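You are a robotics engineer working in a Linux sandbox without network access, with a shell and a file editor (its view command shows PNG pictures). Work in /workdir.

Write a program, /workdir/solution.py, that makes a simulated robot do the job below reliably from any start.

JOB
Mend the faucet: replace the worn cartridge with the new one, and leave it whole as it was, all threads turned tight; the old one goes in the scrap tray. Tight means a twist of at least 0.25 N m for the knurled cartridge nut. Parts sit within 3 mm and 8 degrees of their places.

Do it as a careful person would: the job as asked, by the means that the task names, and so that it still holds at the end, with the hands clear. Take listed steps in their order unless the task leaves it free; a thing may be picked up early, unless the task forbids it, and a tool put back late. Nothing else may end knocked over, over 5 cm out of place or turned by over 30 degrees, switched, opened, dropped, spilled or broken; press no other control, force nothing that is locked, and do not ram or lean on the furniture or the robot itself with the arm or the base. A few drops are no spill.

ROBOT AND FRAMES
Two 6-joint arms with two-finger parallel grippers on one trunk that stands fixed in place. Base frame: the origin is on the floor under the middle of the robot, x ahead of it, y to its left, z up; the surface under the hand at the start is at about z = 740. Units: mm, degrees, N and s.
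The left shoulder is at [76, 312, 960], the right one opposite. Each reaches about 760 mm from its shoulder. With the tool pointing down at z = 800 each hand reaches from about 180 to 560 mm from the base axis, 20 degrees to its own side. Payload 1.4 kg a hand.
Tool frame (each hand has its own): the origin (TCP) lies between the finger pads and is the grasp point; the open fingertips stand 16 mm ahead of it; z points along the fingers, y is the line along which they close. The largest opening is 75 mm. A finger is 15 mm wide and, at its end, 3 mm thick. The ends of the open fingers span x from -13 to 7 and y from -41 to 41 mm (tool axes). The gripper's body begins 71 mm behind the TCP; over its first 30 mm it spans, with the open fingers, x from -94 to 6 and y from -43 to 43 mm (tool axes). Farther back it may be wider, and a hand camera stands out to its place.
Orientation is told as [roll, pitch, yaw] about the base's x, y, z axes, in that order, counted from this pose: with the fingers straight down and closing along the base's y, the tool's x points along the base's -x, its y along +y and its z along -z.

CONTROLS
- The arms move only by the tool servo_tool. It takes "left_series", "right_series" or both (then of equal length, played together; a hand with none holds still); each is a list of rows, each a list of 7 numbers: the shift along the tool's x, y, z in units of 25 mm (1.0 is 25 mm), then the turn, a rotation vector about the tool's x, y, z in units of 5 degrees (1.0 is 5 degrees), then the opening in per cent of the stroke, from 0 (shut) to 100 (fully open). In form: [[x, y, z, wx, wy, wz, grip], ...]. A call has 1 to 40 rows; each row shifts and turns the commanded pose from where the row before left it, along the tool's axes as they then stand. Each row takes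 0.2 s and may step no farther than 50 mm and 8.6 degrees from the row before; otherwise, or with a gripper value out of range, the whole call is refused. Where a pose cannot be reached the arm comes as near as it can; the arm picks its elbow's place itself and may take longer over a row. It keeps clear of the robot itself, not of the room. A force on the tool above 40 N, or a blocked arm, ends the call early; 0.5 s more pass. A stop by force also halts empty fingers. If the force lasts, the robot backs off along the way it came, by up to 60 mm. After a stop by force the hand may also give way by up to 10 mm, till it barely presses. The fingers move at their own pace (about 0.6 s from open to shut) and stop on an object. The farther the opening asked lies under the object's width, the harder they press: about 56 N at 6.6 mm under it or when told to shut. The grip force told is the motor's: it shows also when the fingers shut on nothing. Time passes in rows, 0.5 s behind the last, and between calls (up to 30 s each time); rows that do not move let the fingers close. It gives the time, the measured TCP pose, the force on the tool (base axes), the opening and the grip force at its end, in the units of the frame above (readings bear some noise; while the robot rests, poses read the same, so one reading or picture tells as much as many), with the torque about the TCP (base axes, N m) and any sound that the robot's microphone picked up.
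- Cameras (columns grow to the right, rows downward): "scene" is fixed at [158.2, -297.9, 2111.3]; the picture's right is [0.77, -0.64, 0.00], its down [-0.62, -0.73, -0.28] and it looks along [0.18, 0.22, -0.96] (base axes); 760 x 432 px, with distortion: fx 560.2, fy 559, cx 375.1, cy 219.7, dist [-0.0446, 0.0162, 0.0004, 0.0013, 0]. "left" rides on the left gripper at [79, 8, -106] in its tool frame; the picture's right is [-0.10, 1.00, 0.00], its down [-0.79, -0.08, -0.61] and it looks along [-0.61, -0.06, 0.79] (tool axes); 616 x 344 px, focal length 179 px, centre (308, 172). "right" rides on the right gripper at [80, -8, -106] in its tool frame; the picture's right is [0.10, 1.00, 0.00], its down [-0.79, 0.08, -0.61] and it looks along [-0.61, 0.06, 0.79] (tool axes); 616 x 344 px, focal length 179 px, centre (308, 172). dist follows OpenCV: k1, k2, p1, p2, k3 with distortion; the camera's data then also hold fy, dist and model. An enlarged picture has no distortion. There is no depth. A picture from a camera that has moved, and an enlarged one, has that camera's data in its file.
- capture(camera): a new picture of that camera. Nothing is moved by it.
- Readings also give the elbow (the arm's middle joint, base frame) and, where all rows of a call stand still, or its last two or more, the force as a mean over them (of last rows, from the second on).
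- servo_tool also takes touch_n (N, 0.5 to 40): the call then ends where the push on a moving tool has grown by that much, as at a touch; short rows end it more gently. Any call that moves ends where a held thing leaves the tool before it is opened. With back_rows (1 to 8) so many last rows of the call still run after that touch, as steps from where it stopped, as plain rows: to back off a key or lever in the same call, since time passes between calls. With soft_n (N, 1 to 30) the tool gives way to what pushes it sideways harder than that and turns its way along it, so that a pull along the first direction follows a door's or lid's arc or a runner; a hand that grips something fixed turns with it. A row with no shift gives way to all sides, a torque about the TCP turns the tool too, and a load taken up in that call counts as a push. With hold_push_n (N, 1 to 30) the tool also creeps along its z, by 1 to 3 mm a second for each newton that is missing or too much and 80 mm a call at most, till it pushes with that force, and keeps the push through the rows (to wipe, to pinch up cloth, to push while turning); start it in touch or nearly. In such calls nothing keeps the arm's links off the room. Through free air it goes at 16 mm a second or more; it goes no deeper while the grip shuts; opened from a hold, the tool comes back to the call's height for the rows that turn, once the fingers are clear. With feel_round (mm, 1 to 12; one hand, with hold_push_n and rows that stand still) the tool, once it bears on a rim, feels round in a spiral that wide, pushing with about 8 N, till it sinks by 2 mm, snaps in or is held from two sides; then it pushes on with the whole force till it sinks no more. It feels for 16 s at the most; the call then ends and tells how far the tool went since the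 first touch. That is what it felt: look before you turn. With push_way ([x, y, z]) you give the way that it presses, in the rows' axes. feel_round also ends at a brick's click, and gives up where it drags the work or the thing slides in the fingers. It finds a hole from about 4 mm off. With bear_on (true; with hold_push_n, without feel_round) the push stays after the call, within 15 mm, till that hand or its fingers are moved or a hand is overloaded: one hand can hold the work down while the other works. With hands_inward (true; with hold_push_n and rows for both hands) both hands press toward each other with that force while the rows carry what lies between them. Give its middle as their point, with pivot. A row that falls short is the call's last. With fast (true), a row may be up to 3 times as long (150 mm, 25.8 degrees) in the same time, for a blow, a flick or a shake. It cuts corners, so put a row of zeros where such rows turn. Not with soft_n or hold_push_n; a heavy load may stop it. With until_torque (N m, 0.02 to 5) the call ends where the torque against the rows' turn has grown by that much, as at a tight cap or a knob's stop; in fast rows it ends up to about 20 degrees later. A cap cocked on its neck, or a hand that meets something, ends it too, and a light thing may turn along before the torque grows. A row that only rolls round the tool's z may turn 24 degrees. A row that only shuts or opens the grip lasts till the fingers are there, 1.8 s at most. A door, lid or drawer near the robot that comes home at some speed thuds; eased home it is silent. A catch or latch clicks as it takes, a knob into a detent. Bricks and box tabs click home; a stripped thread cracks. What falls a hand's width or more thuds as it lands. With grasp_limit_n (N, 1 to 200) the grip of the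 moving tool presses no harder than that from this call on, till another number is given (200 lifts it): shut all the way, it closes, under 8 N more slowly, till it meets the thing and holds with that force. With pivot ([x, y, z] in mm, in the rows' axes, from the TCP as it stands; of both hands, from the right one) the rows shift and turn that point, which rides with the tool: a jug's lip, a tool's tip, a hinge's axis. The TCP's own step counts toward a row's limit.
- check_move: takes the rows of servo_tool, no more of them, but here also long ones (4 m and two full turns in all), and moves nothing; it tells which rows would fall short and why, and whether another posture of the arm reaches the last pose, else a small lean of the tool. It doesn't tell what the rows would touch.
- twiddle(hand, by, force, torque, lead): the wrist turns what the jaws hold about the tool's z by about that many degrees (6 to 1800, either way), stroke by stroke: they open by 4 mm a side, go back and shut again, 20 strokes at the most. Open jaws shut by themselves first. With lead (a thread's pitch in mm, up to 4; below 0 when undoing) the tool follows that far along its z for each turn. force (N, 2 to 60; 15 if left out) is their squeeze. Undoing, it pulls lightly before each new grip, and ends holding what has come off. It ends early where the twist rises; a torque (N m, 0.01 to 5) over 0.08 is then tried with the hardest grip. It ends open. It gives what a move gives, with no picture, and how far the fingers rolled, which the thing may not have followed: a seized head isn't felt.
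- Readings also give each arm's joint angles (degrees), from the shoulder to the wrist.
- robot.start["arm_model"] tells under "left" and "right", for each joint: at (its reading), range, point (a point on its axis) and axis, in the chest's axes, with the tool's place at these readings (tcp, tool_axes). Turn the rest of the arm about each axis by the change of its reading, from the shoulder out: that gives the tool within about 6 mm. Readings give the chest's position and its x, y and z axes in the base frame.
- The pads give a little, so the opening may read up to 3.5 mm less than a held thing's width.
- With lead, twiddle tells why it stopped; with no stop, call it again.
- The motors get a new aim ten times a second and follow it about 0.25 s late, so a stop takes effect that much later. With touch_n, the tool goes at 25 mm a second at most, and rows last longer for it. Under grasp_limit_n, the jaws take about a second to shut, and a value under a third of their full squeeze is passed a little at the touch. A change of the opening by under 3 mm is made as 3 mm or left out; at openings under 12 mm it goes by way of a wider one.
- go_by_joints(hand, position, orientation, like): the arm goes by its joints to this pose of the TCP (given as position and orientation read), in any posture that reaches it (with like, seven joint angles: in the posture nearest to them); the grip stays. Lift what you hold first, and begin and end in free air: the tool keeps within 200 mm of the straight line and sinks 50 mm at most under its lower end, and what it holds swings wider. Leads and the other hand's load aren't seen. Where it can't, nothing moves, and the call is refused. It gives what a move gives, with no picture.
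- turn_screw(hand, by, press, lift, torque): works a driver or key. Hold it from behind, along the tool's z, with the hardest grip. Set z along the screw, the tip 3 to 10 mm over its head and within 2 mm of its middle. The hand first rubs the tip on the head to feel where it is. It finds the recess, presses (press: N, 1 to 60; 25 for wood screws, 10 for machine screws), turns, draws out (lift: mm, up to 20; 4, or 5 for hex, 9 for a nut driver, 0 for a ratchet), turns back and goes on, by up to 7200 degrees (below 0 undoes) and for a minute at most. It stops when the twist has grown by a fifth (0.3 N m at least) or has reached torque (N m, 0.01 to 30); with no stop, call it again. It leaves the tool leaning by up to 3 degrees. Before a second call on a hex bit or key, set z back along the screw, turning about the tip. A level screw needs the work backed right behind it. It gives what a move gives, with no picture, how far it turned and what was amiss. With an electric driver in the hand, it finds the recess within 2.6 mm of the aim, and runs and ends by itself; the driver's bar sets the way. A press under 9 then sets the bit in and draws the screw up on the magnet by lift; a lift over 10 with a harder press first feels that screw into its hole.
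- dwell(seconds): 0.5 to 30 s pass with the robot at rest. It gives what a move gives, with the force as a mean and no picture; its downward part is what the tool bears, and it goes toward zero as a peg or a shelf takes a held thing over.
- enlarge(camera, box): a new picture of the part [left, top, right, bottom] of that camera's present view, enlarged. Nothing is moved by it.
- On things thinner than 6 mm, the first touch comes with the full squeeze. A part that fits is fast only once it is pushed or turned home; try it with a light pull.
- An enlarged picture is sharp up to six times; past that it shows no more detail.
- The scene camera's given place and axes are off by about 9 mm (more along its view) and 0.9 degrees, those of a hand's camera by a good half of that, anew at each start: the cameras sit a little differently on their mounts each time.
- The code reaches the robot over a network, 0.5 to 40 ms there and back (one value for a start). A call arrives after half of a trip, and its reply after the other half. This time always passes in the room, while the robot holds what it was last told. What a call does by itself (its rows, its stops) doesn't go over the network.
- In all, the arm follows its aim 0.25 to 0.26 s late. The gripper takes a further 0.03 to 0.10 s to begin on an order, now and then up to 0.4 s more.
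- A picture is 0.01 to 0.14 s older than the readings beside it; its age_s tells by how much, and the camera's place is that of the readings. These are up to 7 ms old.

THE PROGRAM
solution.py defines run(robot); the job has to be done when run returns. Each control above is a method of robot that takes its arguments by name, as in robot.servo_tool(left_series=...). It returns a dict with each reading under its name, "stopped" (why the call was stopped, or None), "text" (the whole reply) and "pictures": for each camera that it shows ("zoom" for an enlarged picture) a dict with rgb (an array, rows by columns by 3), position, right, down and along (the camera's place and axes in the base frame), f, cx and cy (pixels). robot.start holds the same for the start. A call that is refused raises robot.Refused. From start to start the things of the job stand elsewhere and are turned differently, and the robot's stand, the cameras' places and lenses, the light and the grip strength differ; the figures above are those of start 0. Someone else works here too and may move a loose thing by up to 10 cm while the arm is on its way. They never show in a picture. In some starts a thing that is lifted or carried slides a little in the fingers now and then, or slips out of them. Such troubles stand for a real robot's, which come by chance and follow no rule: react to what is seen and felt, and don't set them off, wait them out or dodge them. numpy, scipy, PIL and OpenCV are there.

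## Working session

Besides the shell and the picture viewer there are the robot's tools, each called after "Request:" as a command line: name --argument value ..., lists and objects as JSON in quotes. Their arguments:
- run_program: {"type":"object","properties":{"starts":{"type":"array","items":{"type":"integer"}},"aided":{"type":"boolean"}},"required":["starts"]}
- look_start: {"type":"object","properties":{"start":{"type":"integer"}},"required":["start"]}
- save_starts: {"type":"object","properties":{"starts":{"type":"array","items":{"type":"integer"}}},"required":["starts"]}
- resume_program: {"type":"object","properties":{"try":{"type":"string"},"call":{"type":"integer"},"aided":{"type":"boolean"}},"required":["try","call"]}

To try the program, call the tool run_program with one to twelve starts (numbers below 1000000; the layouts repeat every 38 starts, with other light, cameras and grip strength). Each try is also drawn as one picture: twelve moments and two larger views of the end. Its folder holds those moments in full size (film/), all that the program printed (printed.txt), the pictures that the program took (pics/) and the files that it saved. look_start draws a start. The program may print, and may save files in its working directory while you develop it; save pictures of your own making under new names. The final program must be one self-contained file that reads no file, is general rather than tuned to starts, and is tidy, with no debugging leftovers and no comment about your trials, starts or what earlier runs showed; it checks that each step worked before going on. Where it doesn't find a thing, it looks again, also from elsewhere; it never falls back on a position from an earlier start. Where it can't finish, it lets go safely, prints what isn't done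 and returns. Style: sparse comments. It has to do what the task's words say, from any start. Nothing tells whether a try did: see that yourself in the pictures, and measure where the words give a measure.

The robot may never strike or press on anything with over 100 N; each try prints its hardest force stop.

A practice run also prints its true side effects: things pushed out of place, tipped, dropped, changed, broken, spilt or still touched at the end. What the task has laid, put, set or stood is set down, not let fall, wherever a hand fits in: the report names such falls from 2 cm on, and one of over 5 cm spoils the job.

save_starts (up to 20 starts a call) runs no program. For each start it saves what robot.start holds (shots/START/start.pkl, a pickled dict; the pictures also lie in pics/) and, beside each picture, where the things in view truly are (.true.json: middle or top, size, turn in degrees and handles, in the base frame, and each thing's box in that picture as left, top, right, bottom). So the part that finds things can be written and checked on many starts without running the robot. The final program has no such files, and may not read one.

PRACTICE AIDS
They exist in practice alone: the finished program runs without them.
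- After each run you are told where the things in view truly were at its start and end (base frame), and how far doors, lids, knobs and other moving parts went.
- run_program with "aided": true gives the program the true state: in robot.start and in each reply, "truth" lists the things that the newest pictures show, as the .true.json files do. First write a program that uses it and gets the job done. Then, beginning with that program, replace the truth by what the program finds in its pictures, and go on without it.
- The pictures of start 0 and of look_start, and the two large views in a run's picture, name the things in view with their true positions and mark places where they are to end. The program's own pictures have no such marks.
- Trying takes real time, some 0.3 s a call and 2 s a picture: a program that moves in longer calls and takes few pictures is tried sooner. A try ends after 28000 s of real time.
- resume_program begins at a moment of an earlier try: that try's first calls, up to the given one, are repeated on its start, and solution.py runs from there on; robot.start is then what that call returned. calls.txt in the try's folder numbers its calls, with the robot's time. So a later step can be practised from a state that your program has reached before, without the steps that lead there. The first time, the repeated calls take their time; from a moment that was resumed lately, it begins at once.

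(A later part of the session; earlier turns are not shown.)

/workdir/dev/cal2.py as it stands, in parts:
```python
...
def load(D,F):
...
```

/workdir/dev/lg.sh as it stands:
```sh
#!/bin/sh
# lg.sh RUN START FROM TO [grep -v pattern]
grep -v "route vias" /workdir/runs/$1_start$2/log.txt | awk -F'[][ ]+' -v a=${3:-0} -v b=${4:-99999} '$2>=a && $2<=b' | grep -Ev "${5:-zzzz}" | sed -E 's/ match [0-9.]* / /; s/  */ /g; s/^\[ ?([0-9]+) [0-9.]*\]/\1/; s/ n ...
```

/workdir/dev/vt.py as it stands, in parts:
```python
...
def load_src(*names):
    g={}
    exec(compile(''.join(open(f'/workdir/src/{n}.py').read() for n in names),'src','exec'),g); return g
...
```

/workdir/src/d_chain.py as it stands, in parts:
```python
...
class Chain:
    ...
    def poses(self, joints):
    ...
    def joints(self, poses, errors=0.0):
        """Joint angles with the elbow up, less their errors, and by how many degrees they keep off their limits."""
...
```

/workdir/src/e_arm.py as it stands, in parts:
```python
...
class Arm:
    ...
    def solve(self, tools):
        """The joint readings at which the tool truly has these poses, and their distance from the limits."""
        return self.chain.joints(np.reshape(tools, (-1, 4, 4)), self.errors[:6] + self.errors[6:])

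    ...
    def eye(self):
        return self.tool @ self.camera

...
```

```bash
cd /workdir; cat > /tmp/play2.py <<'E'
import pickle,glob,numpy as np,sys
np.set_printoptions(precision=2,suppress=True,linewidth=200)
M=pickle.load(open(f'/workdir/runs/030_start{sys.argv[1]}/dbg.pkl','rb'))['moves']
for m in M:
    if m['side']!='left' or not(int(sys.argv[2])<=m['call']<=int(sys.argv[3])): continue
    P=np.vstack([m['start'],m['path']]); aim=P[-1]; cmd=aim+m['lead']
    d=''.join('+' if x>0.02 else '-' if x<-0.02 else '0' for x in P[-1]-P[-2]) 
    print(m['call'],len(P)-1,'F' if m['free'] else 'c','S' if m['stopped'] else '',(m['held'] or '-')[:4],np.round(aim).astype(int),'d',np.round(aim-m['start'],1)[1:4],'lag',cmd-m['end'])
E
python3 /tmp/play2.py 4 0 70
```

```text
8 15 F  - [18 47 46 71 91  3] d [ 43.3 -46.5 -11.5] lag [ 0.01  0.56 -0.48 -0.27  0.23  0.29]
12 19 F  - [ 12  51  50  78  81 102] d [3.6 4.  6.6] lag [-0.23  0.64  0.56  0.07 -0.29  0.5 ]
14 2 F  - [ 12  52  49  79  80 102] d [ 0.5 -0.8  0.5] lag [-0.26  0.81 -0.79  0.26 -0.56  0.62]
15 5 F  - [ 12  52  54  74  80 102] d [ 0.2  4.7 -4.9] lag [-0.24  0.65  0.95 -0.72 -0.31  0.24]
17 3 F  - [ 12  52  54  74  81 102] d [ 0.4  0.7 -0.8] lag [ 0.03  0.88 -0.44  0.21  0.31 -0.24]
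20 7 c  leve [ 12  52  50  78  81 102] d [-0.2 -5.7  5.9] lag [ 0.09  0.47 -1.44  0.93  0.23 -0.02]
21 15 F  leve [ 0 38 88 57 84 62] d [-14.3  37.9 -20.3] lag [-0.06  0.79  0.17 -0.18  0.38 -0.16]
23 1 F  leve [ 0 38 89 57 84 62] d [-0.  -0.1 -0.2] lag [ 0.15 -1.   -0.58 -0.29  0.08  0.41]
24 10 F  leve [ 0 45 93 44 84 62] d [  7.6   4.9 -12.7] lag [ 0.17  0.69  0.3  -0.16 -0.36  0.23]
25 5 c  leve [ 0 46 94 44 84 62] d [ 0.6  0.1 -0.7] lag [ 0.13  0.52  0.34 -0.49 -0.37 -0.4 ]
26 5 c  leve [ 0 47 94 43 84 62] d [ 0.4  0.1 -1.1] lag [ 0.09  1.    0.24 -0.12 -0.32 -0.32]
27 5 c  leve [ 0 47 94 42 84 62] d [ 0.9 -0.  -0.7] lag [-0.13  1.61  0.36 -0.8   0.24 -0.34]
30 8 F  - [ 0 38 89 57 84 62] d [-8.8 -5.1 13.9] lag [ 0.12 -1.   -0.48  0.24  0.36  0.34]
32 20 F  - [19 60 30 81 89  4] d [ 22.7 -58.9  24.2] lag [-0.01  1.1  -0.78 -0.55  0.11 -0.47]
34 1 F  - [19 60 30 80 89  4] d [ 0.4 -0.3 -1.2] lag [-0.05  0.5  -0.55  0.32 -0.29 -0.25]
35 8 F  - [19 58 48 65 89  4] d [ -3.   17.9 -14.6] lag [-0.04  0.69  0.54 -0.6   0.13  0.23]
37 3 F  - [19 58 48 65 89  4] d [ 0.3  0.8 -1.2] lag [-0.15  0.66  0.43 -0.27 -0.41 -0.45]
40 13 c  dome [19 61 29 81 89  4] d [  2.7 -18.9  16.3] lag [-0.2   0.47 -2.81  1.54 -0.4   0.14]
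45 2 F  - [19 61 29 81 89  4] d [-0.1 -3.1  1.9] lag [-0.05 -1.99  2.14 -1.26 -0.51 -0.24]
47 1 F  - [19 62 26 83 89  4] d [0.1 0.1 0.1] lag [-0.21  0.68  0.38 -0.03 -0.39  0.27]
48 9 F  - [19 59 46 66 89  4] d [ -3.6  19.6 -16.1] lag [-0.18 -0.35 -0.42  0.35 -0.34 -0.3 ]
50 3 F  - [19 58 48 65 89  4] d [ 0.2  1.3 -1.1] lag [-0.22 -0.75  0.15 -0.06  0.11 -0.31]
53 13 c  dome [19 61 29 81 89  4] d [  2.9 -19.5  16.6] lag [-0.15  0.87 -0.99  0.62  0.15 -0.29]
54 13 F  dome [37 54 57 60 87 -6] d [ -6.5  27.8 -20.7] lag [ 0.25  0.85  0.47 -0.33 -0.24 -0.15]
56 1 F  dome [37 54 57 60 87 -6] d [ 0.1  0.3 -0.4] lag [ 0.17  0.91 -0.12  0.13 -0.42  0.28]
57 10 F  dome [37 59 64 48 87 -6] d [  5.2   6.9 -12.1] lag [ 0.13  0.61  0.5  -0.23 -0.42  0.24]
58 5 c  dome [37 59 65 47 87 -6] d [ 0.3  0.6 -0.9] lag [ 0.13  0.58  0.47 -0.69 -0.16 -0.2 ]
59 5 c  dome [37 60 65 46 87 -6] d [ 0.4  0.4 -1.3] lag [ 0.1   0.94  0.35 -1.02  0.21  0.32]
60 5 c  dome [37 60 65 45 87 -6] d [ 0.7  0.3 -1.6] lag [ 0.12  1.41  0.59 -1.73  0.2   0.23]
63 8 F  - [37 54 57 60 87 -6] d [-5.7 -7.9 14. ] lag [ 0.19 -0.79 -1.18  0.77  0.2   0.37]
65 13 F  - [19 61 28 81 89  4] d [  7.6 -29.3  21.4] lag [-0.2   0.09  1.33 -1.32  0.25  0.39]
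67 1 F  - [19 60 31 80 89  4] d [-1.9  4.4 -3.1] lag [-0.23 -1.27  0.58 -0.47  0.16  0.37]
68 7 F  - [19 58 44 69 89  4] d [ -2.9  13.9 -11.5] lag [-0.15 -0.56 -0.33  0.12 -0.2   0.35]
70 3 F  - [19 57 46 67 89  4] d [ 0.   1.1 -1.1] lag [ 0.02 -0.85  0.42 -0.38  0.22  0.1 ]
```

```bash
cd /workdir; python3 /tmp/play2.py 10 30 48; cat > /tmp/t.py <<'E'
import sys; sys.path.insert(0,'/workdir/dev')
from vt import *
g=load_src('a_geom','b_vision','c_parts','d_chain')
s=pickle.load(open('/workdir/shots/10/start.pkl','rb'))
ch=g['Chain'](s['arm_model']['left'],g['pose'](s['chest position'],np.transpose(s['chest axes'])))
print(ch.range.T, ch.at, s['left_joint angles'])
print(ch.points, ch.wrist, ch.tool)
M=pickle.load(open('/workdir/runs/030_start10/dbg.pkl','rb'))['moves']
for m in M:
    if m['call'] in (32,35,37,40): 
        T=ch.poses(np.array([m['path'][-1],m['end']])); print(m['call'],T[0,:3,3],T[1,:3,3],ch.joints(T)[1])
for q2 in 10,15,20,25,30,35,40,50,60:
    T=ch.poses(np.array([[0,50,q2,70,90,0.]])); print(q2,ch.joints(T)[1])
E
python3 /tmp/t.py
```

```text
30 8 F  - [ 3 37 89 56 88 60] d [-8.7 -5.2 14.1] lag [ 0.19 -0.78 -0.68  0.42 -0.07  0.24]
32 12 F  - [ 17  55  41  84  93 103] d [ 17.9 -48.2  28.2] lag [ 0.22  1.38 -1.81  0.87  0.48  0.46]
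34 1 F  - [ 17  56  40  85  92 103] d [ 1.3 -2.2  1.3] lag [ 0.28  0.63 -0.18  0.02  0.36  0.28]
35 8 F  - [ 17  55  54  72  92 103] d [ -0.7  14.3 -13.7] lag [ 0.16  0.79  0.42 -0.36  0.34  0.25]
37 3 F  - [ 17  55  55  71  93 103] d [ 0.2  0.8 -0.8] lag [ 0.2   0.62  0.06 -0.06  0.4  -0.39]
40 13 c  dome [ 17  55  41  84  93 103] d [ -0.1 -13.7  13.7] lag [ 0.03 -0.98 -0.99  0.67 -0.63 -0.31]
45 3 F  - [ 17  55  40  85  93 103] d [-1.4 -1.4  1.1] lag [-0.13 -0.45 -1.4   0.79 -0.38  0.48]
48 1 F  - [ 17  55  41  85  93 103] d [ 0.1 -0.7  0.6] lag [-0.17  0.69 -0.69  0.34 -0.42  0.31]
[[-148.  -88.    2.  -88.    2. -118.]
 [ 173.  118.  175.   88.  178.  118.]] [24.16  4.05 92.38 83.34 89.38 23.9 ] [24.2, 4.1, 0.0, 92.4, 83.3, 89.4, 23.9]
[[  60.   300.   919.3]
 [  78.2  291.8  960.2]
 [  95.3  284.2 1223.5]
 [ 323.5  181.7 1255.7]
 [ 359.8  165.5 1181.9]
 [ 323.8  181.2 1146.4]] [ 323.82  181.61 1181.74] [[  -1.      0.     -0.    279.7 ]
 [   0.      1.     -0.01  179.9 ]
 [   0.     -0.01   -1.   1015.5 ]
 [   0.      0.      0.      1.  ]]
32 [524.21 123.96 903.34] [522.5 123.9 904.1] [3.85 4.38]
35 [523.28 121.89 847.27] [523.4 121.2 847.3] [14.86 14.81]
37 [522.78 121.49 842.43] [522.1 121.2 839.5] [14.83 14.84]
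40 [522.39 121.56 900.3 ] [520.2 122.4 884.1] [3.79 4.11]
10 [-2.57]
15 [-2.95]
20 [-1.82]
25 [0.82]
30 [4.96]
35 [10.56]
40 [17.58]
50 [18.]
60 [18.]
```

```bash
cd /workdir; for s in 0 13 2 9 1 7 15; do echo "--- $s"; dev/lg.sh 030 $s 0 9999 "sight l faucet|travel|plan|sight l dome" | awk '/put the dome on/{f=1} /put the lever on/{f=0} f' | grep -Ev "bring \[[^]]* 19.7\]|bring \[ 0 0 61|=====|pick dome|close_on" | head -13; done
```

```text
--- 0
725 sight_held dome True 0.68 -> (515.7,121.4,888 y-0.5 t0.2) TRUE [527, 130] foot 888 y0 t0
728 sight_held dome True 0.69 -> (513.9,120.6,845.5 y-1.1 t0.5) TRUE [525, 131] foot 846 y-1 t0
733 bring [0. 0. 8.7] -> [-0.29 -1.08 8.91]
733 enter dome [-0.29 -1.08]
734 bring [-0.29 -1.08 -9. ] -> [-0.6 -1.6 1.19]
743 snap TROUBLE the dome does not snap on
745 fit TROUBLE the dome does not snap on
747 sight_held dome True 0.65 -> (514.8,119.5,889.7 y-1 t0.5) TRUE [526, 130] foot 889 y-1 t1
750 sight_held dome True 0.65 -> (513.6,120.9,844.6 y-0.7 t0.3) TRUE [525, 130] foot 844 y-1 t0
754 bring [0. 0. 8.7] -> [0.15 0.16 7.55]
754 enter dome [0.15 0.16]
755 bring [ 0.15 0.16 -9. ] -> [ 0.02 -1.12 0.62]
764 snap TROUBLE the dome does not snap on
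--- 13
500 sight_held dome True 0.77 -> (467.9,121.2,887.7 y-2.6 t1) TRUE [471, 128] foot 887 y-3 t1
503 sight_held dome True 0.69 -> (469,122.7,844.5 y-2.1 t0.6) TRUE [473, 131] foot 844 y-2 t0
508 bring [0. 0. 8.7] -> [-1.05 -1.18 9.23]
508 enter dome [-1.05 -1.18]
509 bring [-1.05 -1.18 -9. ] -> [-0.79 -1.21 0.79]
518 snap TROUBLE the dome does not snap on
520 fit TROUBLE the dome does not snap on
522 sight_held dome True 0.78 -> (469.8,122.7,885.3 y-2.2 t0.1) TRUE [474, 130] foot 885 y-2 t0
525 sight_held dome True 0.68 -> (469,123.8,843.4 y-2.2 t0.5) TRUE [472, 131] foot 843 y-2 t0
530 bring [0. 0. 8.7] -> [-0.84 0.28 9.84]
530 enter dome [-0.84 0.28]
531 bring [-0.84 0.28 -9. ] -> [-0.11 0.97 1.11]
540 snap TROUBLE the dome does not snap on
--- 2
577 sight_held dome True 0.78 -> (519.7,329.9,887.9 y-0.8 t0.4) TRUE [525, 330] foot 887 y-1 t0
580 sight_held dome True 0.75 -> (520.4,331.7,846.1 y-0.8 t0.1) TRUE [526, 329] foot 846 y-1 t0
585 bring [0. 0. 8.7] -> [-0.15 -0.34 9.06]
585 enter dome [-0.15 -0.34]
586 bring [-0.15 -0.34 -9. ] -> [-0.01 -0.25 2.07]
595 snap TROUBLE the dome does not snap on
597 fit TROUBLE the dome does not snap on
599 sight_held dome True 0.79 -> (519.4,334.3,887 y-1.1 t0.5) TRUE [525, 334] foot 885 y-1 t1
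602 sight_held dome True 0.72 -> (520.4,332.3,844.7 y-0.9 t0.3) TRUE [525, 331] foot 843 y-1 t1
607 bring [0. 0. 8.7] -> [-0.36 -0.37 9.15]
607 enter dome [-0.36 -0.37]
608 bring [-0.36 -0.37 -9. ] -> [ 0.15 -0.25 1.93]
617 snap TROUBLE the dome does not snap on
--- 9
447 sight_held dome True 0.76 -> (471.2,175.2,889.4 y-0.5 t0.3) TRUE [474, 178] foot 891 y1 t0
450 sight_held dome True 0.71 -> (469.8,174.3,845.3 y-0.4 t0.5) TRUE [474, 179] foot 845 y1 t0
455 bring [0. 0. 8.7] -> [-0.02 0.06 10.02]
455 enter dome [-0.02 0.06]
456 bring [-0.02 0.06 -9. ] -> [0.32 0.18 0.62]
465 snap TROUBLE the dome does not snap on
466 TEXT heard: snap
467 TEXT heard: pop
467 fit TROUBLE the dome does not snap on
469 sight_held dome True 0.76 -> (471.9,174.6,889.4 y-0.1 t0.5) TRUE [475, 179] foot 890 y2 t0
472 sight_held dome True 0.69 -> (471.3,175.3,844.8 y-0.2 t0.8) TRUE [475, 180] foot 844 y2 t1
474 bring [0. 0. 8.7] -> [-0.75 -0.23 16.77]
480 bring [0.4 0. 8.7] -> [ 1.96 -1.65 16.71]
--- 1
522 find dome
534 sight_held dome True 0.79 -> (421.7,327.7,884.1 y2 t3.4) TRUE [423, 332] foot 881 y1 t4
537 sight_held dome True 0.72 -> (422.1,326.5,844.9 y1.8 t0.2) TRUE [425, 329] foot 845 y1 t0
540 bring [0. 0. 8.7] -> [ 1.79 1.41 17.65]
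546 bring [0. 0. 8.7] -> [ 0.5 -1.01 9.01]
546 enter dome [ 0.5 -1.01]
547 bring [ 0.5 -1.01 -9. ] -> [-0.01 -0.88 0.82]
552 TEXT heard: snap
552 snap lag [-0.05 0.17 36.55]
556 fit dome at (-0.2,-0,86.7 y0 t0) TRUE [425, 330] foot 826 y1 t0
--- 7
456 sight_held dome True 0.81 -> (515,226,891.8 y-2.9 t0.7) TRUE [524, 231] foot 890 y0 t1
459 sight_held dome True 0.72 -> (515.6,226.9,845.8 y-2.9 t0.3) TRUE [524, 232] foot 845 y0 t0
464 bring [0. 0. 8.7] -> [-0.22 -1.1 8.02]
464 enter dome [-0.22 -1.1 ]
465 bring [-0.22 -1.1 -9. ] -> [ 0.69 -1.87 0.92]
471 TEXT heard: snap
471 snap lag [ 0.67 -1.18 42.08]
475 fit dome at (0.1,-0.2,86.6 y-0 t0.2) TRUE [525, 230] foot 826 y1 t0
--- 15
483 sight_held dome True 0.80 -> (416.1,279.1,889.1 y2.6 t0.3) TRUE [426, 282] foot 890 y1 t0
486 sight_held dome True 0.70 -> (415.2,279.3,844.6 y2.4 t0.4) TRUE [425, 280] foot 843 y0 t0
487 bring [0. 0. 8.7] -> [-0.66 0.84 9.07]
487 enter dome [-0.66 0.84]
488 bring [-0.66 0.84 -9. ] -> [0.22 0.55 1.53]
490 TEXT heard: snap
490 snap lag [ 0.4 -1.17 20.71]
494 fit dome at (0,-0,86.6 y0 t0.1) TRUE [425, 280] foot 826 y0 t0
```

```bash
cd /workdir; cat > dev/mv.py <<'E'
import sys; sys.path.insert(0,'/workdir/dev')
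from vt import *
g=load_src('a_geom','b_vision','c_parts','d_chain')
s=pickle.load(open('/workdir/shots/10/start.pkl','rb'))
CH={k:g['Chain'](s['arm_model'][k],g['pose'](s['chest position'],np.transpose(s['chest axes']))) for k in ('left','right')}
def wrench(ch,q,tau):
    T=ch.poses(q[None])[0]; J=np.zeros((6,6))
    for j in range(6):
        T2=ch.poses((q+np.eye(6)[j]*0.01)[None])[0]
        J[:3,j]=(T2[:3,3]-T[:3,3])/1000/np.radians(0.01); J[3:,j]=g['Rotation'].from_matrix(T2[:3,:3]@T[:3,:3].T).as_rotvec()/np.radians(0.01)
    return np.linalg.solve(J.T,tau)
if __name__=='__main__':
  M=pickle.load(open(f'/workdir/runs/{sys.argv[1]}_start{sys.argv[2]}/dbg.pkl','rb'))['moves']
  for m in M:
    if int(sys.argv[3])<=m['call']<=int(sys.argv[4]):
        ch=CH[m['side']]; T=ch.poses(np.array([m['path'][-1],m['end']])); lag=m['path'][-1]+m['lead']-m['end']
        print(m['call'],'at',np.round(T[1,:3,3],1),'aim-at',np.round(T[0,:3,3]-T[1,:3,3],1),'rot',np.round(g['between'](T[1],T[0])[3:],1),'F',np.round(wrench(ch,m['end'],np.radians(lag)*[80,80,80,10,10,10]),1),m.get('force',''))
E
python3 dev/mv.py 030 0 733 745; echo;  python3 dev/mv.py 030 13 508 520; echo; python3 dev/mv.py 030 9 455 467; echo; python3 dev/mv.py 030 7 464 472
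```

```text
733 at [520.9 127.9 854.2] aim-at [ 0.3  1.  -0.3] rot [-0.1  0.2 -0.1] F [ 6.1 -2.5 -0.6  0.6  1.5 -0. ] 
734 at [520.6 127.4 846.5] aim-at [  0.3   0.5 -10.2] rot [-0.1  0.1 -0.1] F [-16.4   5.1  -9.1  -1.5  -4.4   0.2] 
735 at [521.4 128.5 845.8] aim-at [ -0.6  -0.6 -15.5] rot [-0.1  0.3 -0. ] F [-20.    6.8 -11.7  -1.9  -5.4   0.3] 
736 at [521.  127.3 845.3] aim-at [ -0.2   0.6 -21. ] rot [-0.   0.6 -0.1] F [-15.    4.6 -12.3  -1.5  -4.3   0.2] 
737 at [521.7 128.7 845. ] aim-at [ -0.9  -0.8 -26.6] rot [ 0.   0.8 -0. ] F [-15.7   5.2 -14.5  -1.6  -4.6   0.3] 
738 at [520.9 127.2 844.3] aim-at [ -0.1   0.7 -31.9] rot [ 0.1  1.  -0.2] F [-10.5   3.1 -15.1  -1.2  -3.4   0.2] 
739 at [521.4 128.5 843.8] aim-at [ -0.6  -0.6 -37.4] rot [ 0.1  1.1 -0.1] F [-11.8   4.  -17.4  -1.4  -3.9   0.2] 
740 at [521.1 127.1 843.5] aim-at [ -0.4   0.8 -43.1] rot [ 0.1  1.1 -0.2] F [-18.7   5.9 -20.8  -2.1  -5.8   0.3] 
741 at [521.4 128.5 843. ] aim-at [ -0.7  -0.6 -48.5] rot [ 0.2  1.4 -0.1] F [ -7.9   2.6 -20.5  -1.2  -3.2   0.2] 
742 at [520.8 126.6 842.5] aim-at [ -0.1   1.3 -54. ] rot [ 0.2  1.5 -0.1] F [ -7.6   2.3 -22.3  -1.2  -3.3   0.2] 
743 at [521.4 128.3 842.2] aim-at [ -0.7  -0.4 -59.7] rot [0.2 1.5 0.1] F [-10.4   3.6 -25.   -1.7  -4.1   0.2] 
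745 at [521.6 129.1 901.8] aim-at [ 0.2 -0.9 -0.8] rot [-0.1  0.  -0. ] F [14.7 -5.1  4.   1.3  3.7 -0.1] 

508 at [475.  130.4 851.1] aim-at [ 1.1  1.2 -0.5] rot [-0.   0.  -0.5] F [ 8.5 -4.  -1.   1.   2.1  0.2] 
509 at [475.1 130.3 842.7] aim-at [-0.1  0.1 -9.8] rot [ 0.4 -0.1 -0.4] F [-0.1 -0.2 -6.2  0.1 -0.2  0.1] 
510 at [476.1 131.9 842.3] aim-at [ -1.2  -1.5 -15.4] rot [ 0.5  0.  -0.1] F [-4.   2.3 -9.1 -0.4 -1.3 -0.1] 
511 at [475.6 130.1 842. ] aim-at [ -0.7   0.3 -21.1] rot [ 0.6  0.  -0.2] F [ -9.2   4.3 -12.2  -0.9  -2.6  -0.3] 
512 at [476.3 131.8 841.6] aim-at [ -1.4  -1.4 -26.7] rot [0.7 0.  0.1] F [-11.3   6.1 -14.7  -1.3  -3.3  -0.4] 
513 at [475.9 130.5 841. ] aim-at [ -1.   -0.1 -32.1] rot [ 1.2  0.  -0.3] F [ -3.4   2.  -15.   -0.4  -1.4  -0.2] 
514 at [476.3 131.8 840.4] aim-at [ -1.4  -1.4 -37.5] rot [1.4 0.1 0. ] F [  0.5   0.8 -16.3  -0.1  -0.6   0. ] 
515 at [476.2 131.8 840.4] aim-at [ -1.3  -1.4 -43.5] rot [1.6 0.2 0. ] F [  4.3  -0.7 -17.9   0.3   0.2   0.1] 
516 at [476.2 131.8 840. ] aim-at [ -1.3  -1.4 -49.1] rot [1.7 0.3 0. ] F [  6.1  -1.6 -19.6   0.6   0.6   0.1] 
517 at [476.4 131.7 840.1] aim-at [ -1.5  -1.3 -55.2] rot [1.8 0.3 0. ] F [  4.8  -0.9 -22.2   0.4   0.1   0.1] 
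518 at [476.4 131.6 839.7] aim-at [ -1.5  -1.2 -60.8] rot [1.8 0.3 0. ] F [  3.5  -0.3 -24.6   0.3  -0.3   0. ] 
520 at [475.6 132.7 895.8] aim-at [ 0.9 -1.1  2.6] rot [-0.1 -0.1  0.2] F [16.6 -7.5  9.5  1.6  4.2  0.6] 

455 at [474.6 186.9 851.5] aim-at [ 0.   0.  -1.3] rot [ 0.2 -0.1 -0.3] F [ 7.4 -1.7 -1.1  0.5  1.7  0.3] 
456 at [475.  187.  841.9] aim-at [-0.2 -0.1 -9.7] rot [ 0.4  0.1 -0.1] F [ 3.9 -0.9 -5.3  0.3  0.7  0.2] 
457 at [475.  186.2 841.4] aim-at [ -0.2   0.7 -15.4] rot [ 0.5 -0.3 -0.3] F [ 0.9  0.  -8.   0.2 -0.2  0.1] 
458 at [475.2 187.  841. ] aim-at [ -0.4  -0.1 -21.1] rot [ 0.6 -0.2 -0.1] F [  0.2   0.9 -10.6   0.   -0.4   0. ] 
459 at [475.2 186.8 840.6] aim-at [ -0.4   0.1 -26.8] rot [ 0.6 -0.3  0.1] F [ -3.5   2.6 -13.6  -0.3  -1.5  -0.2] 
460 at [475.3 186.9 840.4] aim-at [ -0.4  -0.1 -32.7] rot [ 0.7 -0.4  0. ] F [ -3.7   3.1 -16.1  -0.4  -1.7  -0.3] 
461 at [474.8 186.7 839.4] aim-at [  0.1   0.1 -37.8] rot [ 0.7 -0.6 -0.2] F [ -2.6   3.  -18.   -0.3  -1.6  -0.2] 
462 at [474.7 186.6 839.2] aim-at [  0.2   0.2 -43.8] rot [ 0.8 -0.8 -0.2] F [ -1.9   3.2 -20.4  -0.3  -1.6  -0.2] 
463 at [474.7 186.6 839. ] aim-at [  0.2   0.2 -49.7] rot [ 0.9 -0.9 -0.2] F [ -1.    3.  -22.7  -0.2  -1.5  -0.2] 
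464 at [474.7 186.5 838.8] aim-at [  0.2   0.3 -55.6] rot [ 0.9 -1.  -0.2] F [ -1.9   3.5 -25.3  -0.3  -1.9  -0.2] 
465 at [474.6 186.5 838.5] aim-at [  0.3   0.3 -61.5] rot [ 1.  -1.  -0.2] F [  0.6   2.6 -27.4  -0.   -1.4  -0.1] 
467 at [474.6 185.3 899.6] aim-at [-0.7  1.5  0.5] rot [0.2 1.1 0.2] F [ 2.1 -1.   4.4  0.2  0.6  0.1] 

464 at [523.5 226.8 854.8] aim-at [0.3 1.  0.6] rot [-0.1 -0.2 -0.1] F [10.3 -0.5 -0.1  0.2  2.5 -0.5] 
465 at [524.3 226.  847.8] aim-at [ -0.9   0.7 -10. ] rot [-0.2 -0.2  0.1] F [-5.4  0.1 -7.2 -0.3 -1.7  0.3] 
466 at [524.3 225.7 847.4] aim-at [ -0.9   1.  -15.5] rot [-0.4 -0.3 -0.2] F [-6.9  0.2 -9.5 -0.4 -2.2  0.4] 
467 at [524.1 225.9 847. ] aim-at [ -0.8   0.8 -21.1] rot [-0.6 -0.3 -0.1] F [ -4.1  -0.2 -11.1  -0.4  -1.6   0.3] 
468 at [524.2 226.  846.6] aim-at [ -0.9   0.7 -26.6] rot [-0.6 -0.4 -0.1] F [ -8.8  -0.1 -14.1  -0.6  -2.9   0.5] 
469 at [524.3 225.5 845.8] aim-at [ -1.    1.2 -31.8] rot [-0.9 -0.6 -0. ] F [ -3.6  -0.4 -15.1  -0.6  -1.8   0.3] 
470 at [524.6 225.6 845.2] aim-at [ -1.4   1.1 -37.1] rot [-1.  -0.7  0. ] F [ -5.4  -0.5 -17.4  -0.7  -2.4   0.4] 
471 at [524.  225.6 844.1] aim-at [ -0.8   1.1 -42. ] rot [-1.  -0.8  0.1] F [ -2.7  -0.7 -18.9  -0.7  -1.9   0.2] 
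```

```bash
cd /workdir; dev/lg.sh 030 14 0 9999 "sight l faucet" | awk '/put the new cartridge in/{f=1} f' | head -32; echo; dev/lg.sh 030 18 0 9999 "sight l faucet" | awk '/put the new cartridge in/{f=1} f' | head -24
```

```text
247 ===== put the new cartridge in
247 plan new cartridge left (630.1,92.9,796.3 y-3.4 t40) stops True
248 travel r (265,-440,1015 y0 t0) err [-0.25 0.42 1.43]
249 travel l (581.2,125,882.6 y-30 t30) err [-0.43 0.61 -0.33]
251 sight l new cartridge True n4 score 0.67 -> (640.2,88.5,740 y106.4 t0) TRUE [645, 97] foot 740 y-159 t0
251 find new cartridge
252 sight l new cartridge True 0.67 -> (639.6,88.6,740 y106.6 t0) TRUE [645, 97] foot 740 y-159 t0
253 travel l (559.9,42.6,861.9 y30 t45) err [ 0.35 0.77 -0.35]
254 sight l new cartridge True 0.60 -> (639.5,90.5,740 y109.8 t0) TRUE [645, 97] foot 740 y-159 t0
254 find_lug (639.5,90.5,740 y-160.2 t0) TRUE [645, 97] foot 740 y-159 t0
254 plan new cartridge left (632.1,89.8,796.3 y4.8 t40) stops True
256 travel l (632.1,89.8,876.3 y4.8 t40) err [ 2.47 2.26 -0.05]
257 sight l new cartridge True 0.72 -> (639.5,92,740 y-160.8 t0) TRUE [645, 97] foot 740 y-159 t0
260 sight l new cartridge True 0.69 -> (640.2,92.1,740 y-160.8 t0) TRUE [645, 97] foot 740 y-159 t0
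263 close_on new cartridge True w 22.7 tool (633.7,90.4,797 y3.9 t40.3)
264 pick new cartridge True
265 travel l (394.7,154.7,876.3 y45 t40) err [-1.48 2.41 -1.86]
266 sight_held new cartridge True 0.68 -> (396.6,160.3,818.4 y-120.2 t1.9) TRUE [404, 163] foot 818 y-118 t1
274 lower (400,160,740 y-120 t0)
274 plan new cartridge left (397.8,161.8,795.5 y-30.1 t0) stops False
276 travel l (397.8,161.8,875.5 y-30.1 t0) err [-1.53 1.51 -1.07]
277 sight l new cartridge True 0.73 -> (399,161.1,740 y-119.7 t0) TRUE [409, 162] foot 740 y-119 t0
280 sight l new cartridge True 0.72 -> (399.7,160,740 y-119.6 t0) TRUE [409, 162] foot 740 y-119 t0
283 close_on new cartridge True w 23 tool (395,162.8,794.2 y-29.4 t0.6)
284 pick new cartridge True
285 travel l (518.5,171.8,900.5 y88.7 t0) err [-1.36 0.44 -0.89]
286 sight_held new cartridge True 0.65 -> (516.9,178.2,846 y-1.7 t0.7) TRUE [525, 183] foot 846 y0 t1
287 bring [ 0 0 43] -> [ 1.91 -0.21 45.23]
288 bring [ 0. 0. 37.] -> [ 3.21 1.35 36.77]
289 sight_held new cartridge True 0.74 -> (521.4,176.2,838.9 y-1.5 t0.6) TRUE [527, 182] foot 837 y0 t0
290 bring [ 0. 0. 37.] -> [ 1.36 0.08 35. ]
291 bring [ 0. 0. 37.] -> [ 1.71 1.47 34.69]

210 ===== put the new cartridge in
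210 plan new cartridge left (584.6,148.9,796.9 y-15 t20) stops False
211 travel l (533.7,115,882.6 y30 t30) err [1.16 1.42 2.48]
213 sight l new cartridge True n4 score 0.72 -> (584.3,152.2,740 y-91.3 t0) TRUE [590, 150] foot 740 y175 t0
213 find new cartridge
214 sight l new cartridge True 0.75 -> (583.4,152.5,740 y-92.2 t0) TRUE [590, 150] foot 740 y175 t0
215 travel l (554.3,169.3,895.6 y-30 t15) err [ 1.54 -2.49 1.3 ]
216 sight l new cartridge True 0.74 -> (584,152.7,740 y-93.4 t0) TRUE [590, 150] foot 740 y175 t0
216 find_lug (584,152.7,740 y176.6 t0) TRUE [590, 150] foot 740 y175 t0
216 plan new cartridge left (578.7,154.4,796.9 y-18.4 t20) stops True
218 travel l (578.7,154.4,876.9 y-18.4 t20) err [-0.44 0.52 -2.79]
219 sight l new cartridge True 0.74 -> (583.5,151.2,740 y176 t0) TRUE [590, 150] foot 740 y175 t0
222 sight l new cartridge True 0.73 -> (583.3,150.5,740 y175 t0) TRUE [590, 150] foot 740 y175 t0
225 close_on new cartridge True w 22.8 tool (577,152.9,796.3 y-19.9 t19.5)
226 STOP stopped in row 13 (left hand): the held thing left the tool; the commanded pose is now the measured one
226 pick TROUBLE the new cartridge slipped out of the fingers
226 fit TROUBLE the new cartridge slipped out of the fingers
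226 ===== put the new cartridge in
226 plan new cartridge left (572.3,153.4,796.9 y-20.3 t20) stops True
228 travel l (545,160.2,895.6 y-15 t15) err [ 1.25 -0.2 1.56]
230 sight l new cartridge False n4 score 0.14 -> (577.5,151.5,740 y174.7 t0) TRUE [609, 208] foot 737 y154 t90
231 travel l (265,440,1015 y0 t0) err [3.62 0.42 3.08]
233 travel l (560.5,246.5,882.6 y-45 t30) err [-0.94 0.43 0.79]
235 sight l new cartridge False n4 score 0.15 -> (577.5,151.5,740 y174.7 t0) TRUE [609, 208] foot 737 y154 t90
```

```bash
cd /workdir; dev/lg.sh 030 3 0 9999 "sight l faucet" | awk '/put the new cartridge in/{f=1} f' | head -14; echo; dev/lg.sh 030 0 0 9999 "sight l faucet|travel|sight_held|sight l" | awk '/put the new cartridge in/{f=1} /put the nut on/{f=0} f' | grep -v "37.\]" | head -42
```

```text
236 ===== put the new cartridge in
236 plan new cartridge left (632.4,238,796.9 y-15 t30) stops True
237 travel r (265,-440,1015 y0 t0) err [0.63 1.1 2.59]
238 travel l (582.5,268.8,882.6 y-30 t30) err [-1.41 0.44 0.53]
240 sight l new cartridge True n4 score 0.71 -> (647.8,234.7,740 y83.1 t0) TRUE [650, 248] foot 740 y83 t0
240 find new cartridge
241 sight l new cartridge True 0.71 -> (647.4,235.1,740 y83.1 t0) TRUE [650, 248] foot 740 y83 t0
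242 travel l (591.1,202.6,882.6 y30 t30) err [ 4.13 -0.77 2.15]
243 sight l new cartridge True 0.71 -> (647.2,237,740 y82.5 t0) TRUE [650, 248] foot 740 y83 t0
244 travel l (590.9,204.5,882.6 y30 t30) err [ 3.06 -0. 1.65]
245 sight l new cartridge True 0.71 -> (647,239.5,740 y82.5 t0) TRUE [650, 248] foot 740 y83 t0
246 travel l (590.7,272,882.6 y-30 t30) err [2.74 2.24 0.74]
247 sight l new cartridge True 0.71 -> (647,238.4,740 y83 t0) TRUE [650, 248] foot 740 y83 t0
248 travel l (590.7,270.9,882.6 y-30 t30) err [1.71 0.47 2.3 ]

235 ===== put the new cartridge in
235 plan new cartridge right (500.7,-89.6,795.5 y121 t0) stops True
238 sight r new cartridge True n4 score 0.70 -> (503.7,-69.7,740 y60.2 t0) TRUE [510, -74] foot 740 y151 t0
238 find new cartridge
239 sight r new cartridge True 0.70 -> (503.2,-70.1,740 y60.6 t0) TRUE [510, -74] foot 740 y151 t0
241 sight r new cartridge True 0.67 -> (504.1,-70.3,740 y61.1 t0) TRUE [510, -74] foot 740 y151 t0
243 sight r new cartridge True 0.64 -> (503.5,-70.6,740 y63.1 t0) TRUE [510, -74] foot 740 y151 t0
243 find_lug (503.5,-70.6,740 y153.1 t0) TRUE [510, -74] foot 740 y151 t0
243 plan new cartridge right (502.6,-67.7,795.5 y-71.9 t0) stops True
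246 sight r new cartridge True 0.73 -> (503,-71.9,740 y152.5 t0) TRUE [510, -74] foot 740 y151 t0
249 sight r new cartridge True 0.67 -> (503.5,-71.5,740 y150.1 t0) TRUE [510, -74] foot 740 y151 t0
254 close_on new cartridge False w 44.7 tool (499.5,-69.5,871.3 y-74.9 t0.8)
254 pick new cartridge False
254 plan new cartridge right (502.7,-68.6,795.5 y-74.9 t0) stops True
257 sight r new cartridge True n4 score 0.64 -> (500.1,-71.6,740 y61.5 t0) TRUE [508, -74] foot 740 y152 t0
257 find new cartridge
258 sight r new cartridge True 0.64 -> (499.6,-71.5,740 y61.6 t0) TRUE [508, -74] foot 740 y152 t0
258 find_lug (499.6,-71.5,740 y151.6 t0) TRUE [508, -74] foot 740 y152 t0
258 plan new cartridge right (498.7,-68.6,795.5 y-73.4 t0) stops True
261 sight r new cartridge True 0.72 -> (500.1,-72.6,740 y152.7 t0) TRUE [508, -74] foot 740 y152 t0
264 sight r new cartridge True 0.68 -> (500.9,-72.2,740 y150.7 t0) TRUE [508, -74] foot 740 y152 t0
267 close_on new cartridge True w 23.1 tool (499.4,-67.6,795.8 y-74.4 t0.3)
268 pick new cartridge True
278 lower (440,-80,740 y-30 t0)
278 plan new cartridge left (437.9,-74.8,796.9 y-45 t20) stops False
282 find new cartridge
283 find_lug (430.5,-91.7,740 y-28.8 t0) TRUE [449, -81] foot 740 y-29 t0
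283 plan new cartridge left (426.5,-87.9,796.9 y-43.8 t20) stops False
292 close_on new cartridge True w 22.9 tool (430.4,-92.4,800.5 y-44.5 t20.7)
293 pick new cartridge True
296 bring [ 0 0 43] -> [-0.12 -1.26 38.9 ]
303 bring [ 0. 0. 26.] -> [-0.4 0.49 25.97]
303 enter new cartridge [-0.4 0.49]
304 bring [-0.4 0.49 -9. ] -> [-0.09 -1.26 -1.18]
306 STOP stopped in row 6 (left hand): the torque grew by the amount asked; the commanded pose is now the measured one
306 turn 18 torque [0.03, 0.02, -0.05] yaw -7.4 z 861.1 w 22.7
308 STOP stopped in row 6 (left hand): the torque grew by the amount asked; the commanded pose is now the measured one
308 turn -18 torque [-0.04, -0.04, -0.06] yaw -14.7 z 860.1 w 22.7
310 turn 3.7 torque [-0.08, 0.01, -0.03] yaw -12.3 z 864 w 22.7
310 seat_lug (515.3,118,805.7 y1.9 t0.3)
312 fit TROUBLE the new cartridge sticks 4 mm short of its seat
312 ===== put the new cartridge in
```

```bash
cd /workdir; dev/lg.sh 030 14 291 312 "sight l faucet" | head -22; echo; dev/lg.sh 030 1 0 9999 "sight l faucet|travel|sight l" | awk '/put the lever on/{f=1} f' | grep -v "20.5\]" | head -30; echo;  dev/lg.sh 030 1 505 534 "sight l faucet"
```

```text
291 bring [ 0. 0. 37.] -> [ 1.71 1.47 34.69]
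292 bring [ 0. 0. 37.] -> [ 1.22 1.77 34.19]
293 bring [ 0. 0. 37.] -> [-4.21 1.03 34.2 ]
294 bring [ 0. 0. 26.] -> [-0.16 0.54 24.19]
294 enter new cartridge [-0.16 0.54]
295 bring [-0.16 0.54 -9. ] -> [ 0.1 0.83 -1.23]
296 seat_lug TROUBLE the arm cannot reach that far
298 fit TROUBLE the arm cannot reach that far
298 ===== put the new cartridge in
299 travel l (518.4,169.5,898.6 y89.4 t0.3) err [ 1.03 -0.79 -1.86]
300 sight_held new cartridge True 0.72 -> (519.3,174.2,843 y-1.4 t0.1) TRUE [526, 181] foot 842 y1 t0
301 bring [ 0 0 43] -> [ 0.49 -0.04 40.3 ]
302 bring [ 0. 0. 37.] -> [ 1.18 0.75 37. ]
303 sight_held new cartridge True 0.73 -> (519.6,175.4,839 y-1.6 t0.2) TRUE [526, 182] foot 839 y1 t0
304 bring [ 0. 0. 37.] -> [ 0.77 -0.16 35.24]
305 bring [ 0. 0. 37.] -> [ 0.05 1.01 34.66]
306 bring [ 0. 0. 37.] -> [-1.91 0.59 34.5 ]
307 bring [ 0. 0. 37.] -> [ 1.14 -0.15 35.51]
308 bring [ 0. 0. 26.] -> [-0.44 0.61 23.98]
308 enter new cartridge [-0.44 0.61]
309 bring [-0.44 0.61 -9. ] -> [ 0.01 1.24 -1.1 ]
310 seat_lug TROUBLE the arm cannot reach that far

556 ===== put the lever on
556 plan lever left (562.2,278.3,758 y90.2 t0) stops False
565 close_on lever True w 29.4 tool (566.6,280.4,762.1 y90.2 t0.6)
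566 pick lever True
568 sight_held lever True 0.72 -> (421,329.1,881.1 y2.3 t1.3) TRUE [422, 364] foot 875 y0 t2
569 bring [ 0. 0. 26.5] -> [ 0.5 1.07 27.59]
571 sight_held lever True 0.70 -> (422.4,330.2,879.5 y1.8 t0.5) TRUE [424, 367] foot 874 y0 t3
576 bring [0. 0. 9.5] -> [-0.08 -0.41 8.61]
576 enter lever [-0.08 -0.41]
577 bring [-0.08 -0.41 -9. ] -> [0.22 0.07 5.12]
579 fit TROUBLE the lever sticks 5 mm short of its seat
579 ===== put the lever on
581 sight_held lever True 0.70 -> (425,329.5,886.1 y1.4 t0) TRUE [427, 367] foot 880 y0 t4
582 bring [ 0. 0. 26.5] -> [ 1.69 1.88 26.52]
584 sight_held lever True 0.69 -> (423,329.8,880.3 y1.5 t0.5) TRUE [425, 366] foot 876 y0 t3
589 bring [0. 0. 9.5] -> [ 0.07 0.54 17.39]
595 bring [ 0. -0.2 9.5] -> [ 0.36 0.82 17.27]
601 bring [ 0. -0.4 9.5] -> [ 0.8 0.54 17.46]
603 sight_held lever True 0.72 -> (422.8,328.7,880.2 y1.7 t0.3) TRUE [424, 365] foot 874 y0 t4
608 bring [-0.2 -0.4 9.5] -> [ 0.18 -0.78 16.64]
614 bring [-0.4 -0.2 9.5] -> [-0.7 0.36 16.61]
620 bring [-0.2 -0.4 9.5] -> [ 0.17 -0.4 16.81]
622 sight_held lever True 0.69 -> (422.2,328.2,879.9 y1.2 t0.1) TRUE [424, 364] foot 874 y0 t4
627 bring [-0.6 -0.4 9.5] -> [-0.98 -0.18 15.89]
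633 bring [ 0.6 -0.2 9.5] -> [ 0.38 0.96 16.12]
639 bring [-0.4 -0.6 9.5] -> [-1.21 -0.08 16.02]
641 sight_held lever True 0.68 -> (423.6,328.7,882.5 y1.3 t1.3) TRUE [425, 365] foot 878 y0 t4
646 bring [ 0.8 -0.4 9.5] -> [ 2.07 -0.24 16.32]
652 bring [ 0.6 -0.4 9.5] -> [ 1.75 -0.55 16.27]
658 bring [-0.2 -0.6 9.5] -> [ 0.58 -0.21 16.46]

505 travel l (318.1,397.2,900 y0 t0) err [ 0.57 -1.56 1.27]
507 travel l (447.6,398.6,900 y30 t0) err [-0.14 0.36 0.77]
508 sight l dome False 0.16 -> (318.1,397.2,740 y29.7 t0) TRUE [320, 394] foot 740 y28 t0
509 travel l (250,217.5,970 y-30 t0) err [-2.46 1.47 1.49]
510 sight l dome False 0.13 -> (318.1,397.2,740 y29.7 t0) TRUE [320, 394] foot 740 y28 t0
511 travel l (265,440,1015 y0 t0) err [ 0.49 -1.46 -1.53]
513 travel l (321.4,402,900 y15 t0) err [ 0.59 -2.58 -1.45]
515 travel l (443.1,401.4,900 y45 t0) err [1.37 1.08 0.13]
516 sight l dome False 0.12 -> (318.1,397.2,740 y29.7 t0) TRUE [320, 394] foot 740 y28 t0
517 travel l (437.4,404.5,900 y45 t0) err [ 0.03 0.08 -2.54]
519 travel l (457.5,315,900 y-15 t0) err [0.44 1.4 0.68]
520 sight l dome False 0.15 -> (318.1,397.2,740 y29.7 t0) TRUE [320, 394] foot 740 y28 t0
521 travel l (331.6,395.7,900 y15 t0) err [-0.05 -1.59 0.82]
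522 sight l dome True 0.77 -> (316.8,395.1,740 y29.7 t0) TRUE [320, 394] foot 740 y28 t0
522 find dome
522 plan dome left (313.3,394.1,759.5 y14.7 t5) stops False
524 travel l (313.3,394.1,839.5 y14.7 t5) err [-0.83 0.88 1.44]
525 sight l dome True 0.74 -> (317.4,396,740 y29.7 t0) TRUE [320, 394] foot 740 y28 t0
528 sight l dome True 0.77 -> (319.5,396,740 y29.7 t0) TRUE [320, 394] foot 740 y28 t0
531 close_on dome True w 52.8 tool (317.5,396.7,760.2 y14.9 t5.3)
532 pick dome True
533 travel l (418.2,328.3,906.5 y-13 t5) err [ 0.93 -0.03 -1.67]
534 sight_held dome True 0.79 -> (421.7,327.7,884.1 y2 t3.4) TRUE [423, 332] foot 881 y1 t4
```

```bash
cd /workdir; for s in 0 1 2 7 9 13 15; do echo "--- $s"; dev/lg.sh 030 $s 0 9999 "sight|travel|plan" | awk '/tighten the nut/{f=1} /put the ring on/{f=0} f' | python3 -c "
import sys,re
out=''
for l in sys.stdin:
    if ' turn ' in l: out+=' '+re.search(r'(-?[\d.]+)\] yaw',l).group(1)
    elif 'screw' in l: out+=' |'+re.search(r'turned (-?\d+)',l).group(1)+'/'+re.search(r'(-?[\d.]+)\] w',l).group(1)+'@'+re.search(r'foot (\d+) y(-?\d+)',l).group(2)
    elif 'STOP' in l: out+=' STOP'
    elif 'tighten' in l: out+=' # '+l.strip()[-30:]
print(out)"; done
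```

```text
--- 0
 # 377 ===== tighten the nut STOP |-2/-0.1@103 0.06 0.05 0.06 0.06 0.05 0.06 0.08 0.06 0.08 0.1 0.05 0.08 0.07 0.08 0.09 0.07 |-129/0.05@-49 |-129/0.03@-177 STOP |-3/-0.08@-180 0.09 0.09 0.12 0.06 0.11 0.11 0.08 0.08 0.08 0.11 0.09 0.09 0.1 0.05 0.12 0.07 |-129/0.08@28 |-129/0.02@-101 STOP |-124/-0.06@136 0.11 0.08 0.08 0.06 0.12 0.1 0.05 0.12 0.09 0.1 0.1 0.13 0.11 0.04 0.09 0.09 |-129/0.1@-17 STOP |-110/-0.04@-127 -0.02 0.09 0.13 0.1 0.05 0.06 0.11 0.08 0.07 0.11 0.1 0.12 0.06 0.09 0.07 0.08 0.07 STOP |-1/-0.03@-150 0.06 0.12 0.19 0.11 0.26 0.27 0.08 0.15 0.32 0.33 0.27 0.38 0.39 0.1 0.17 0.28 |-129/0.08@57 |-129/0.07@-72 STOP |-129/-0.03@160 0.13 0.03 0.1 0.09 0.07 0.07 0.1 0.1 0.11 0.08 0.11 0.06 0.1 0.08 0.1 0.09 |-126/0.66@92 |-126/0.51@92 |-125/0.81@91 # BLE the nut does not get tight # 641 ===== tighten the nut |-124/0.79@90 STOP |-80/-0.06@90 -0.05 0.24 0.45 0.63 -0.03 # RUE [525, 130] foot 828 y89 t0
--- 1
 # 295 ===== tighten the nut |-129/0.12@-151 |-129/0.05@79 |-130/0.09@-50 STOP |-129/-0.06@-179 0.08 0.1 0.14 0.08 0.06 0.12 0.09 0.09 0.11 0.14 0.12 0.06 0.1 0.09 0.05 0.1 |-130/0.09@28 |-130/0.11@-102 |-130/0.05@128 |-130/0.08@-3 STOP |-129/-0.06@-131 0.08 0.09 0.08 0.11 0.08 0.06 0.09 0.13 0.03 0.05 0.06 0.08 0.11 0.05 0.11 0.09 STOP |-126/-0.06@79 0.09 0.08 0.06 0.04 0.08 0.11 0.11 0.07 0.06 0.12 0.1 0.08 0.13 0.1 0.1 0.11 |-124/0.73@-33 STOP |-91/0.13@-45 -0.05 0.23 0.42 0.52 0.56 0.05 # UE [425, 330] foot 828 y-45 t0
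--- 2
 # 328 ===== tighten the nut |-130/0.07@-38 |-130/0.1@-167 |-129/0.11@63 |-129/0.06@-66 |-130/0.04@165 STOP |-129/-0.07@36 0.07 0.09 0.13 0.08 0.06 0.13 0.09 0.08 0.09 0.1 0.09 0.1 0.09 0.09 0.08 0.08 |-129/0.05@-116 STOP |-24/-0.11@-141 0.06 0.05 0.07 0.07 0.06 0.07 0.08 0.05 0.08 0.09 0.09 0.07 0.09 0.07 0.12 0.07 0.06 |-129/0.06@69 STOP |-25/-0.1@44 0.06 0.06 0.09 0.02 0.06 0.08 0.05 0.14 0.05 0.05 0.06 0.08 0.04 0.11 0.08 0.08 0.04 |-129/0.04@-105 STOP |-128/-0.02@126 0.09 0.06 0.04 0.07 0.13 0.11 0.1 0.09 0.08 0.03 0.12 0.12 0.08 0.05 0.06 0.06 |-125/0.78@80 STOP |-125/0.01@80 0.24 0.43 0.69 0.03 # RUE [525, 330] foot 828 y80 t0
--- 7
 # 297 ===== tighten the nut 0.05 |-130/0.05@-3 |-129/0.09@-132 |-130/0.06@98 |-129/0.07@-29 |-130/0.09@-160 |-130/0.08@69 |-130/0.05@-60 |-130/0.08@172 |-130/0.1@41 |-130/0.1@-90 |-130/0.05@140 |-123/1.08@120 STOP |-82/0.04@120 -0.04 0.18 0.39 0.51 0.46 0.31 0.34 0.47 0.55 0.63 # UE [525, 230] foot 828 y119 t0
--- 9
 # 304 ===== tighten the nut |-129/0.07@-133 |-129/0.05@98 |-130/0.07@-31 |-130/0.1@-161 |-129/0.04@71 |-129/0.1@-58 |-130/0.07@172 |-130/0.1@42 |-129/0.09@-85 |-129/0.09@145 |-130/0.09@15 STOP |-119/0@-30 0.26 0.45 0.58 # UE [475, 180] foot 828 y-30 t0
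--- 13
 # 334 ===== tighten the nut |-129/0.08@-92 |-129/0.08@140 |-129/0.04@11 |-130/0.07@-119 |-129/0.08@113 |-130/0.04@-16 STOP |-94/-0.05@-111 -0.03 0.09 0.06 0.13 0.07 0.09 0.06 0.09 0.07 0.08 0.08 0.07 0.07 0.03 0.13 0.07 0.06 |-130/0.07@97 |-129/0.04@-32 |-130/0.09@-161 |-130/0.06@71 STOP |-36/-0.04@34 0.05 0.25 0.46 0.62 # RUE [475, 130] foot 828 y34 t0
--- 15
 # 272 ===== tighten the nut 0.06 STOP |-127/-0.04@-9 0.06 0.06 0.1 0.1 0.04 0.06 0.09 0.07 0.08 0.07 0.04 0.07 0.07 0.07 0.06 0.04 |-129/0.1@-161 |-129/0.11@70 |-129/0.08@-59 |-129/0.11@173 STOP |-123/-0.06@49 0.1 0.09 0.07 0.09 0.06 0.07 0.12 0.07 0.04 0.08 0.11 0.09 0.06 0.06 0.09 0.09 |-129/0.07@-101 STOP |-129/0@130 0.05 0.09 0.06 0.09 0.11 0.12 0.13 0.09 0.1 0.08 0.06 0.07 0.13 0.09 0.03 0.09 |-129/0.06@-22 |-129/0.08@-152 |-126/0.51@108 STOP |-79/0.02@107 -0.02 0.23 0.49 0.64 # UE [425, 280] foot 828 y107 t0
```

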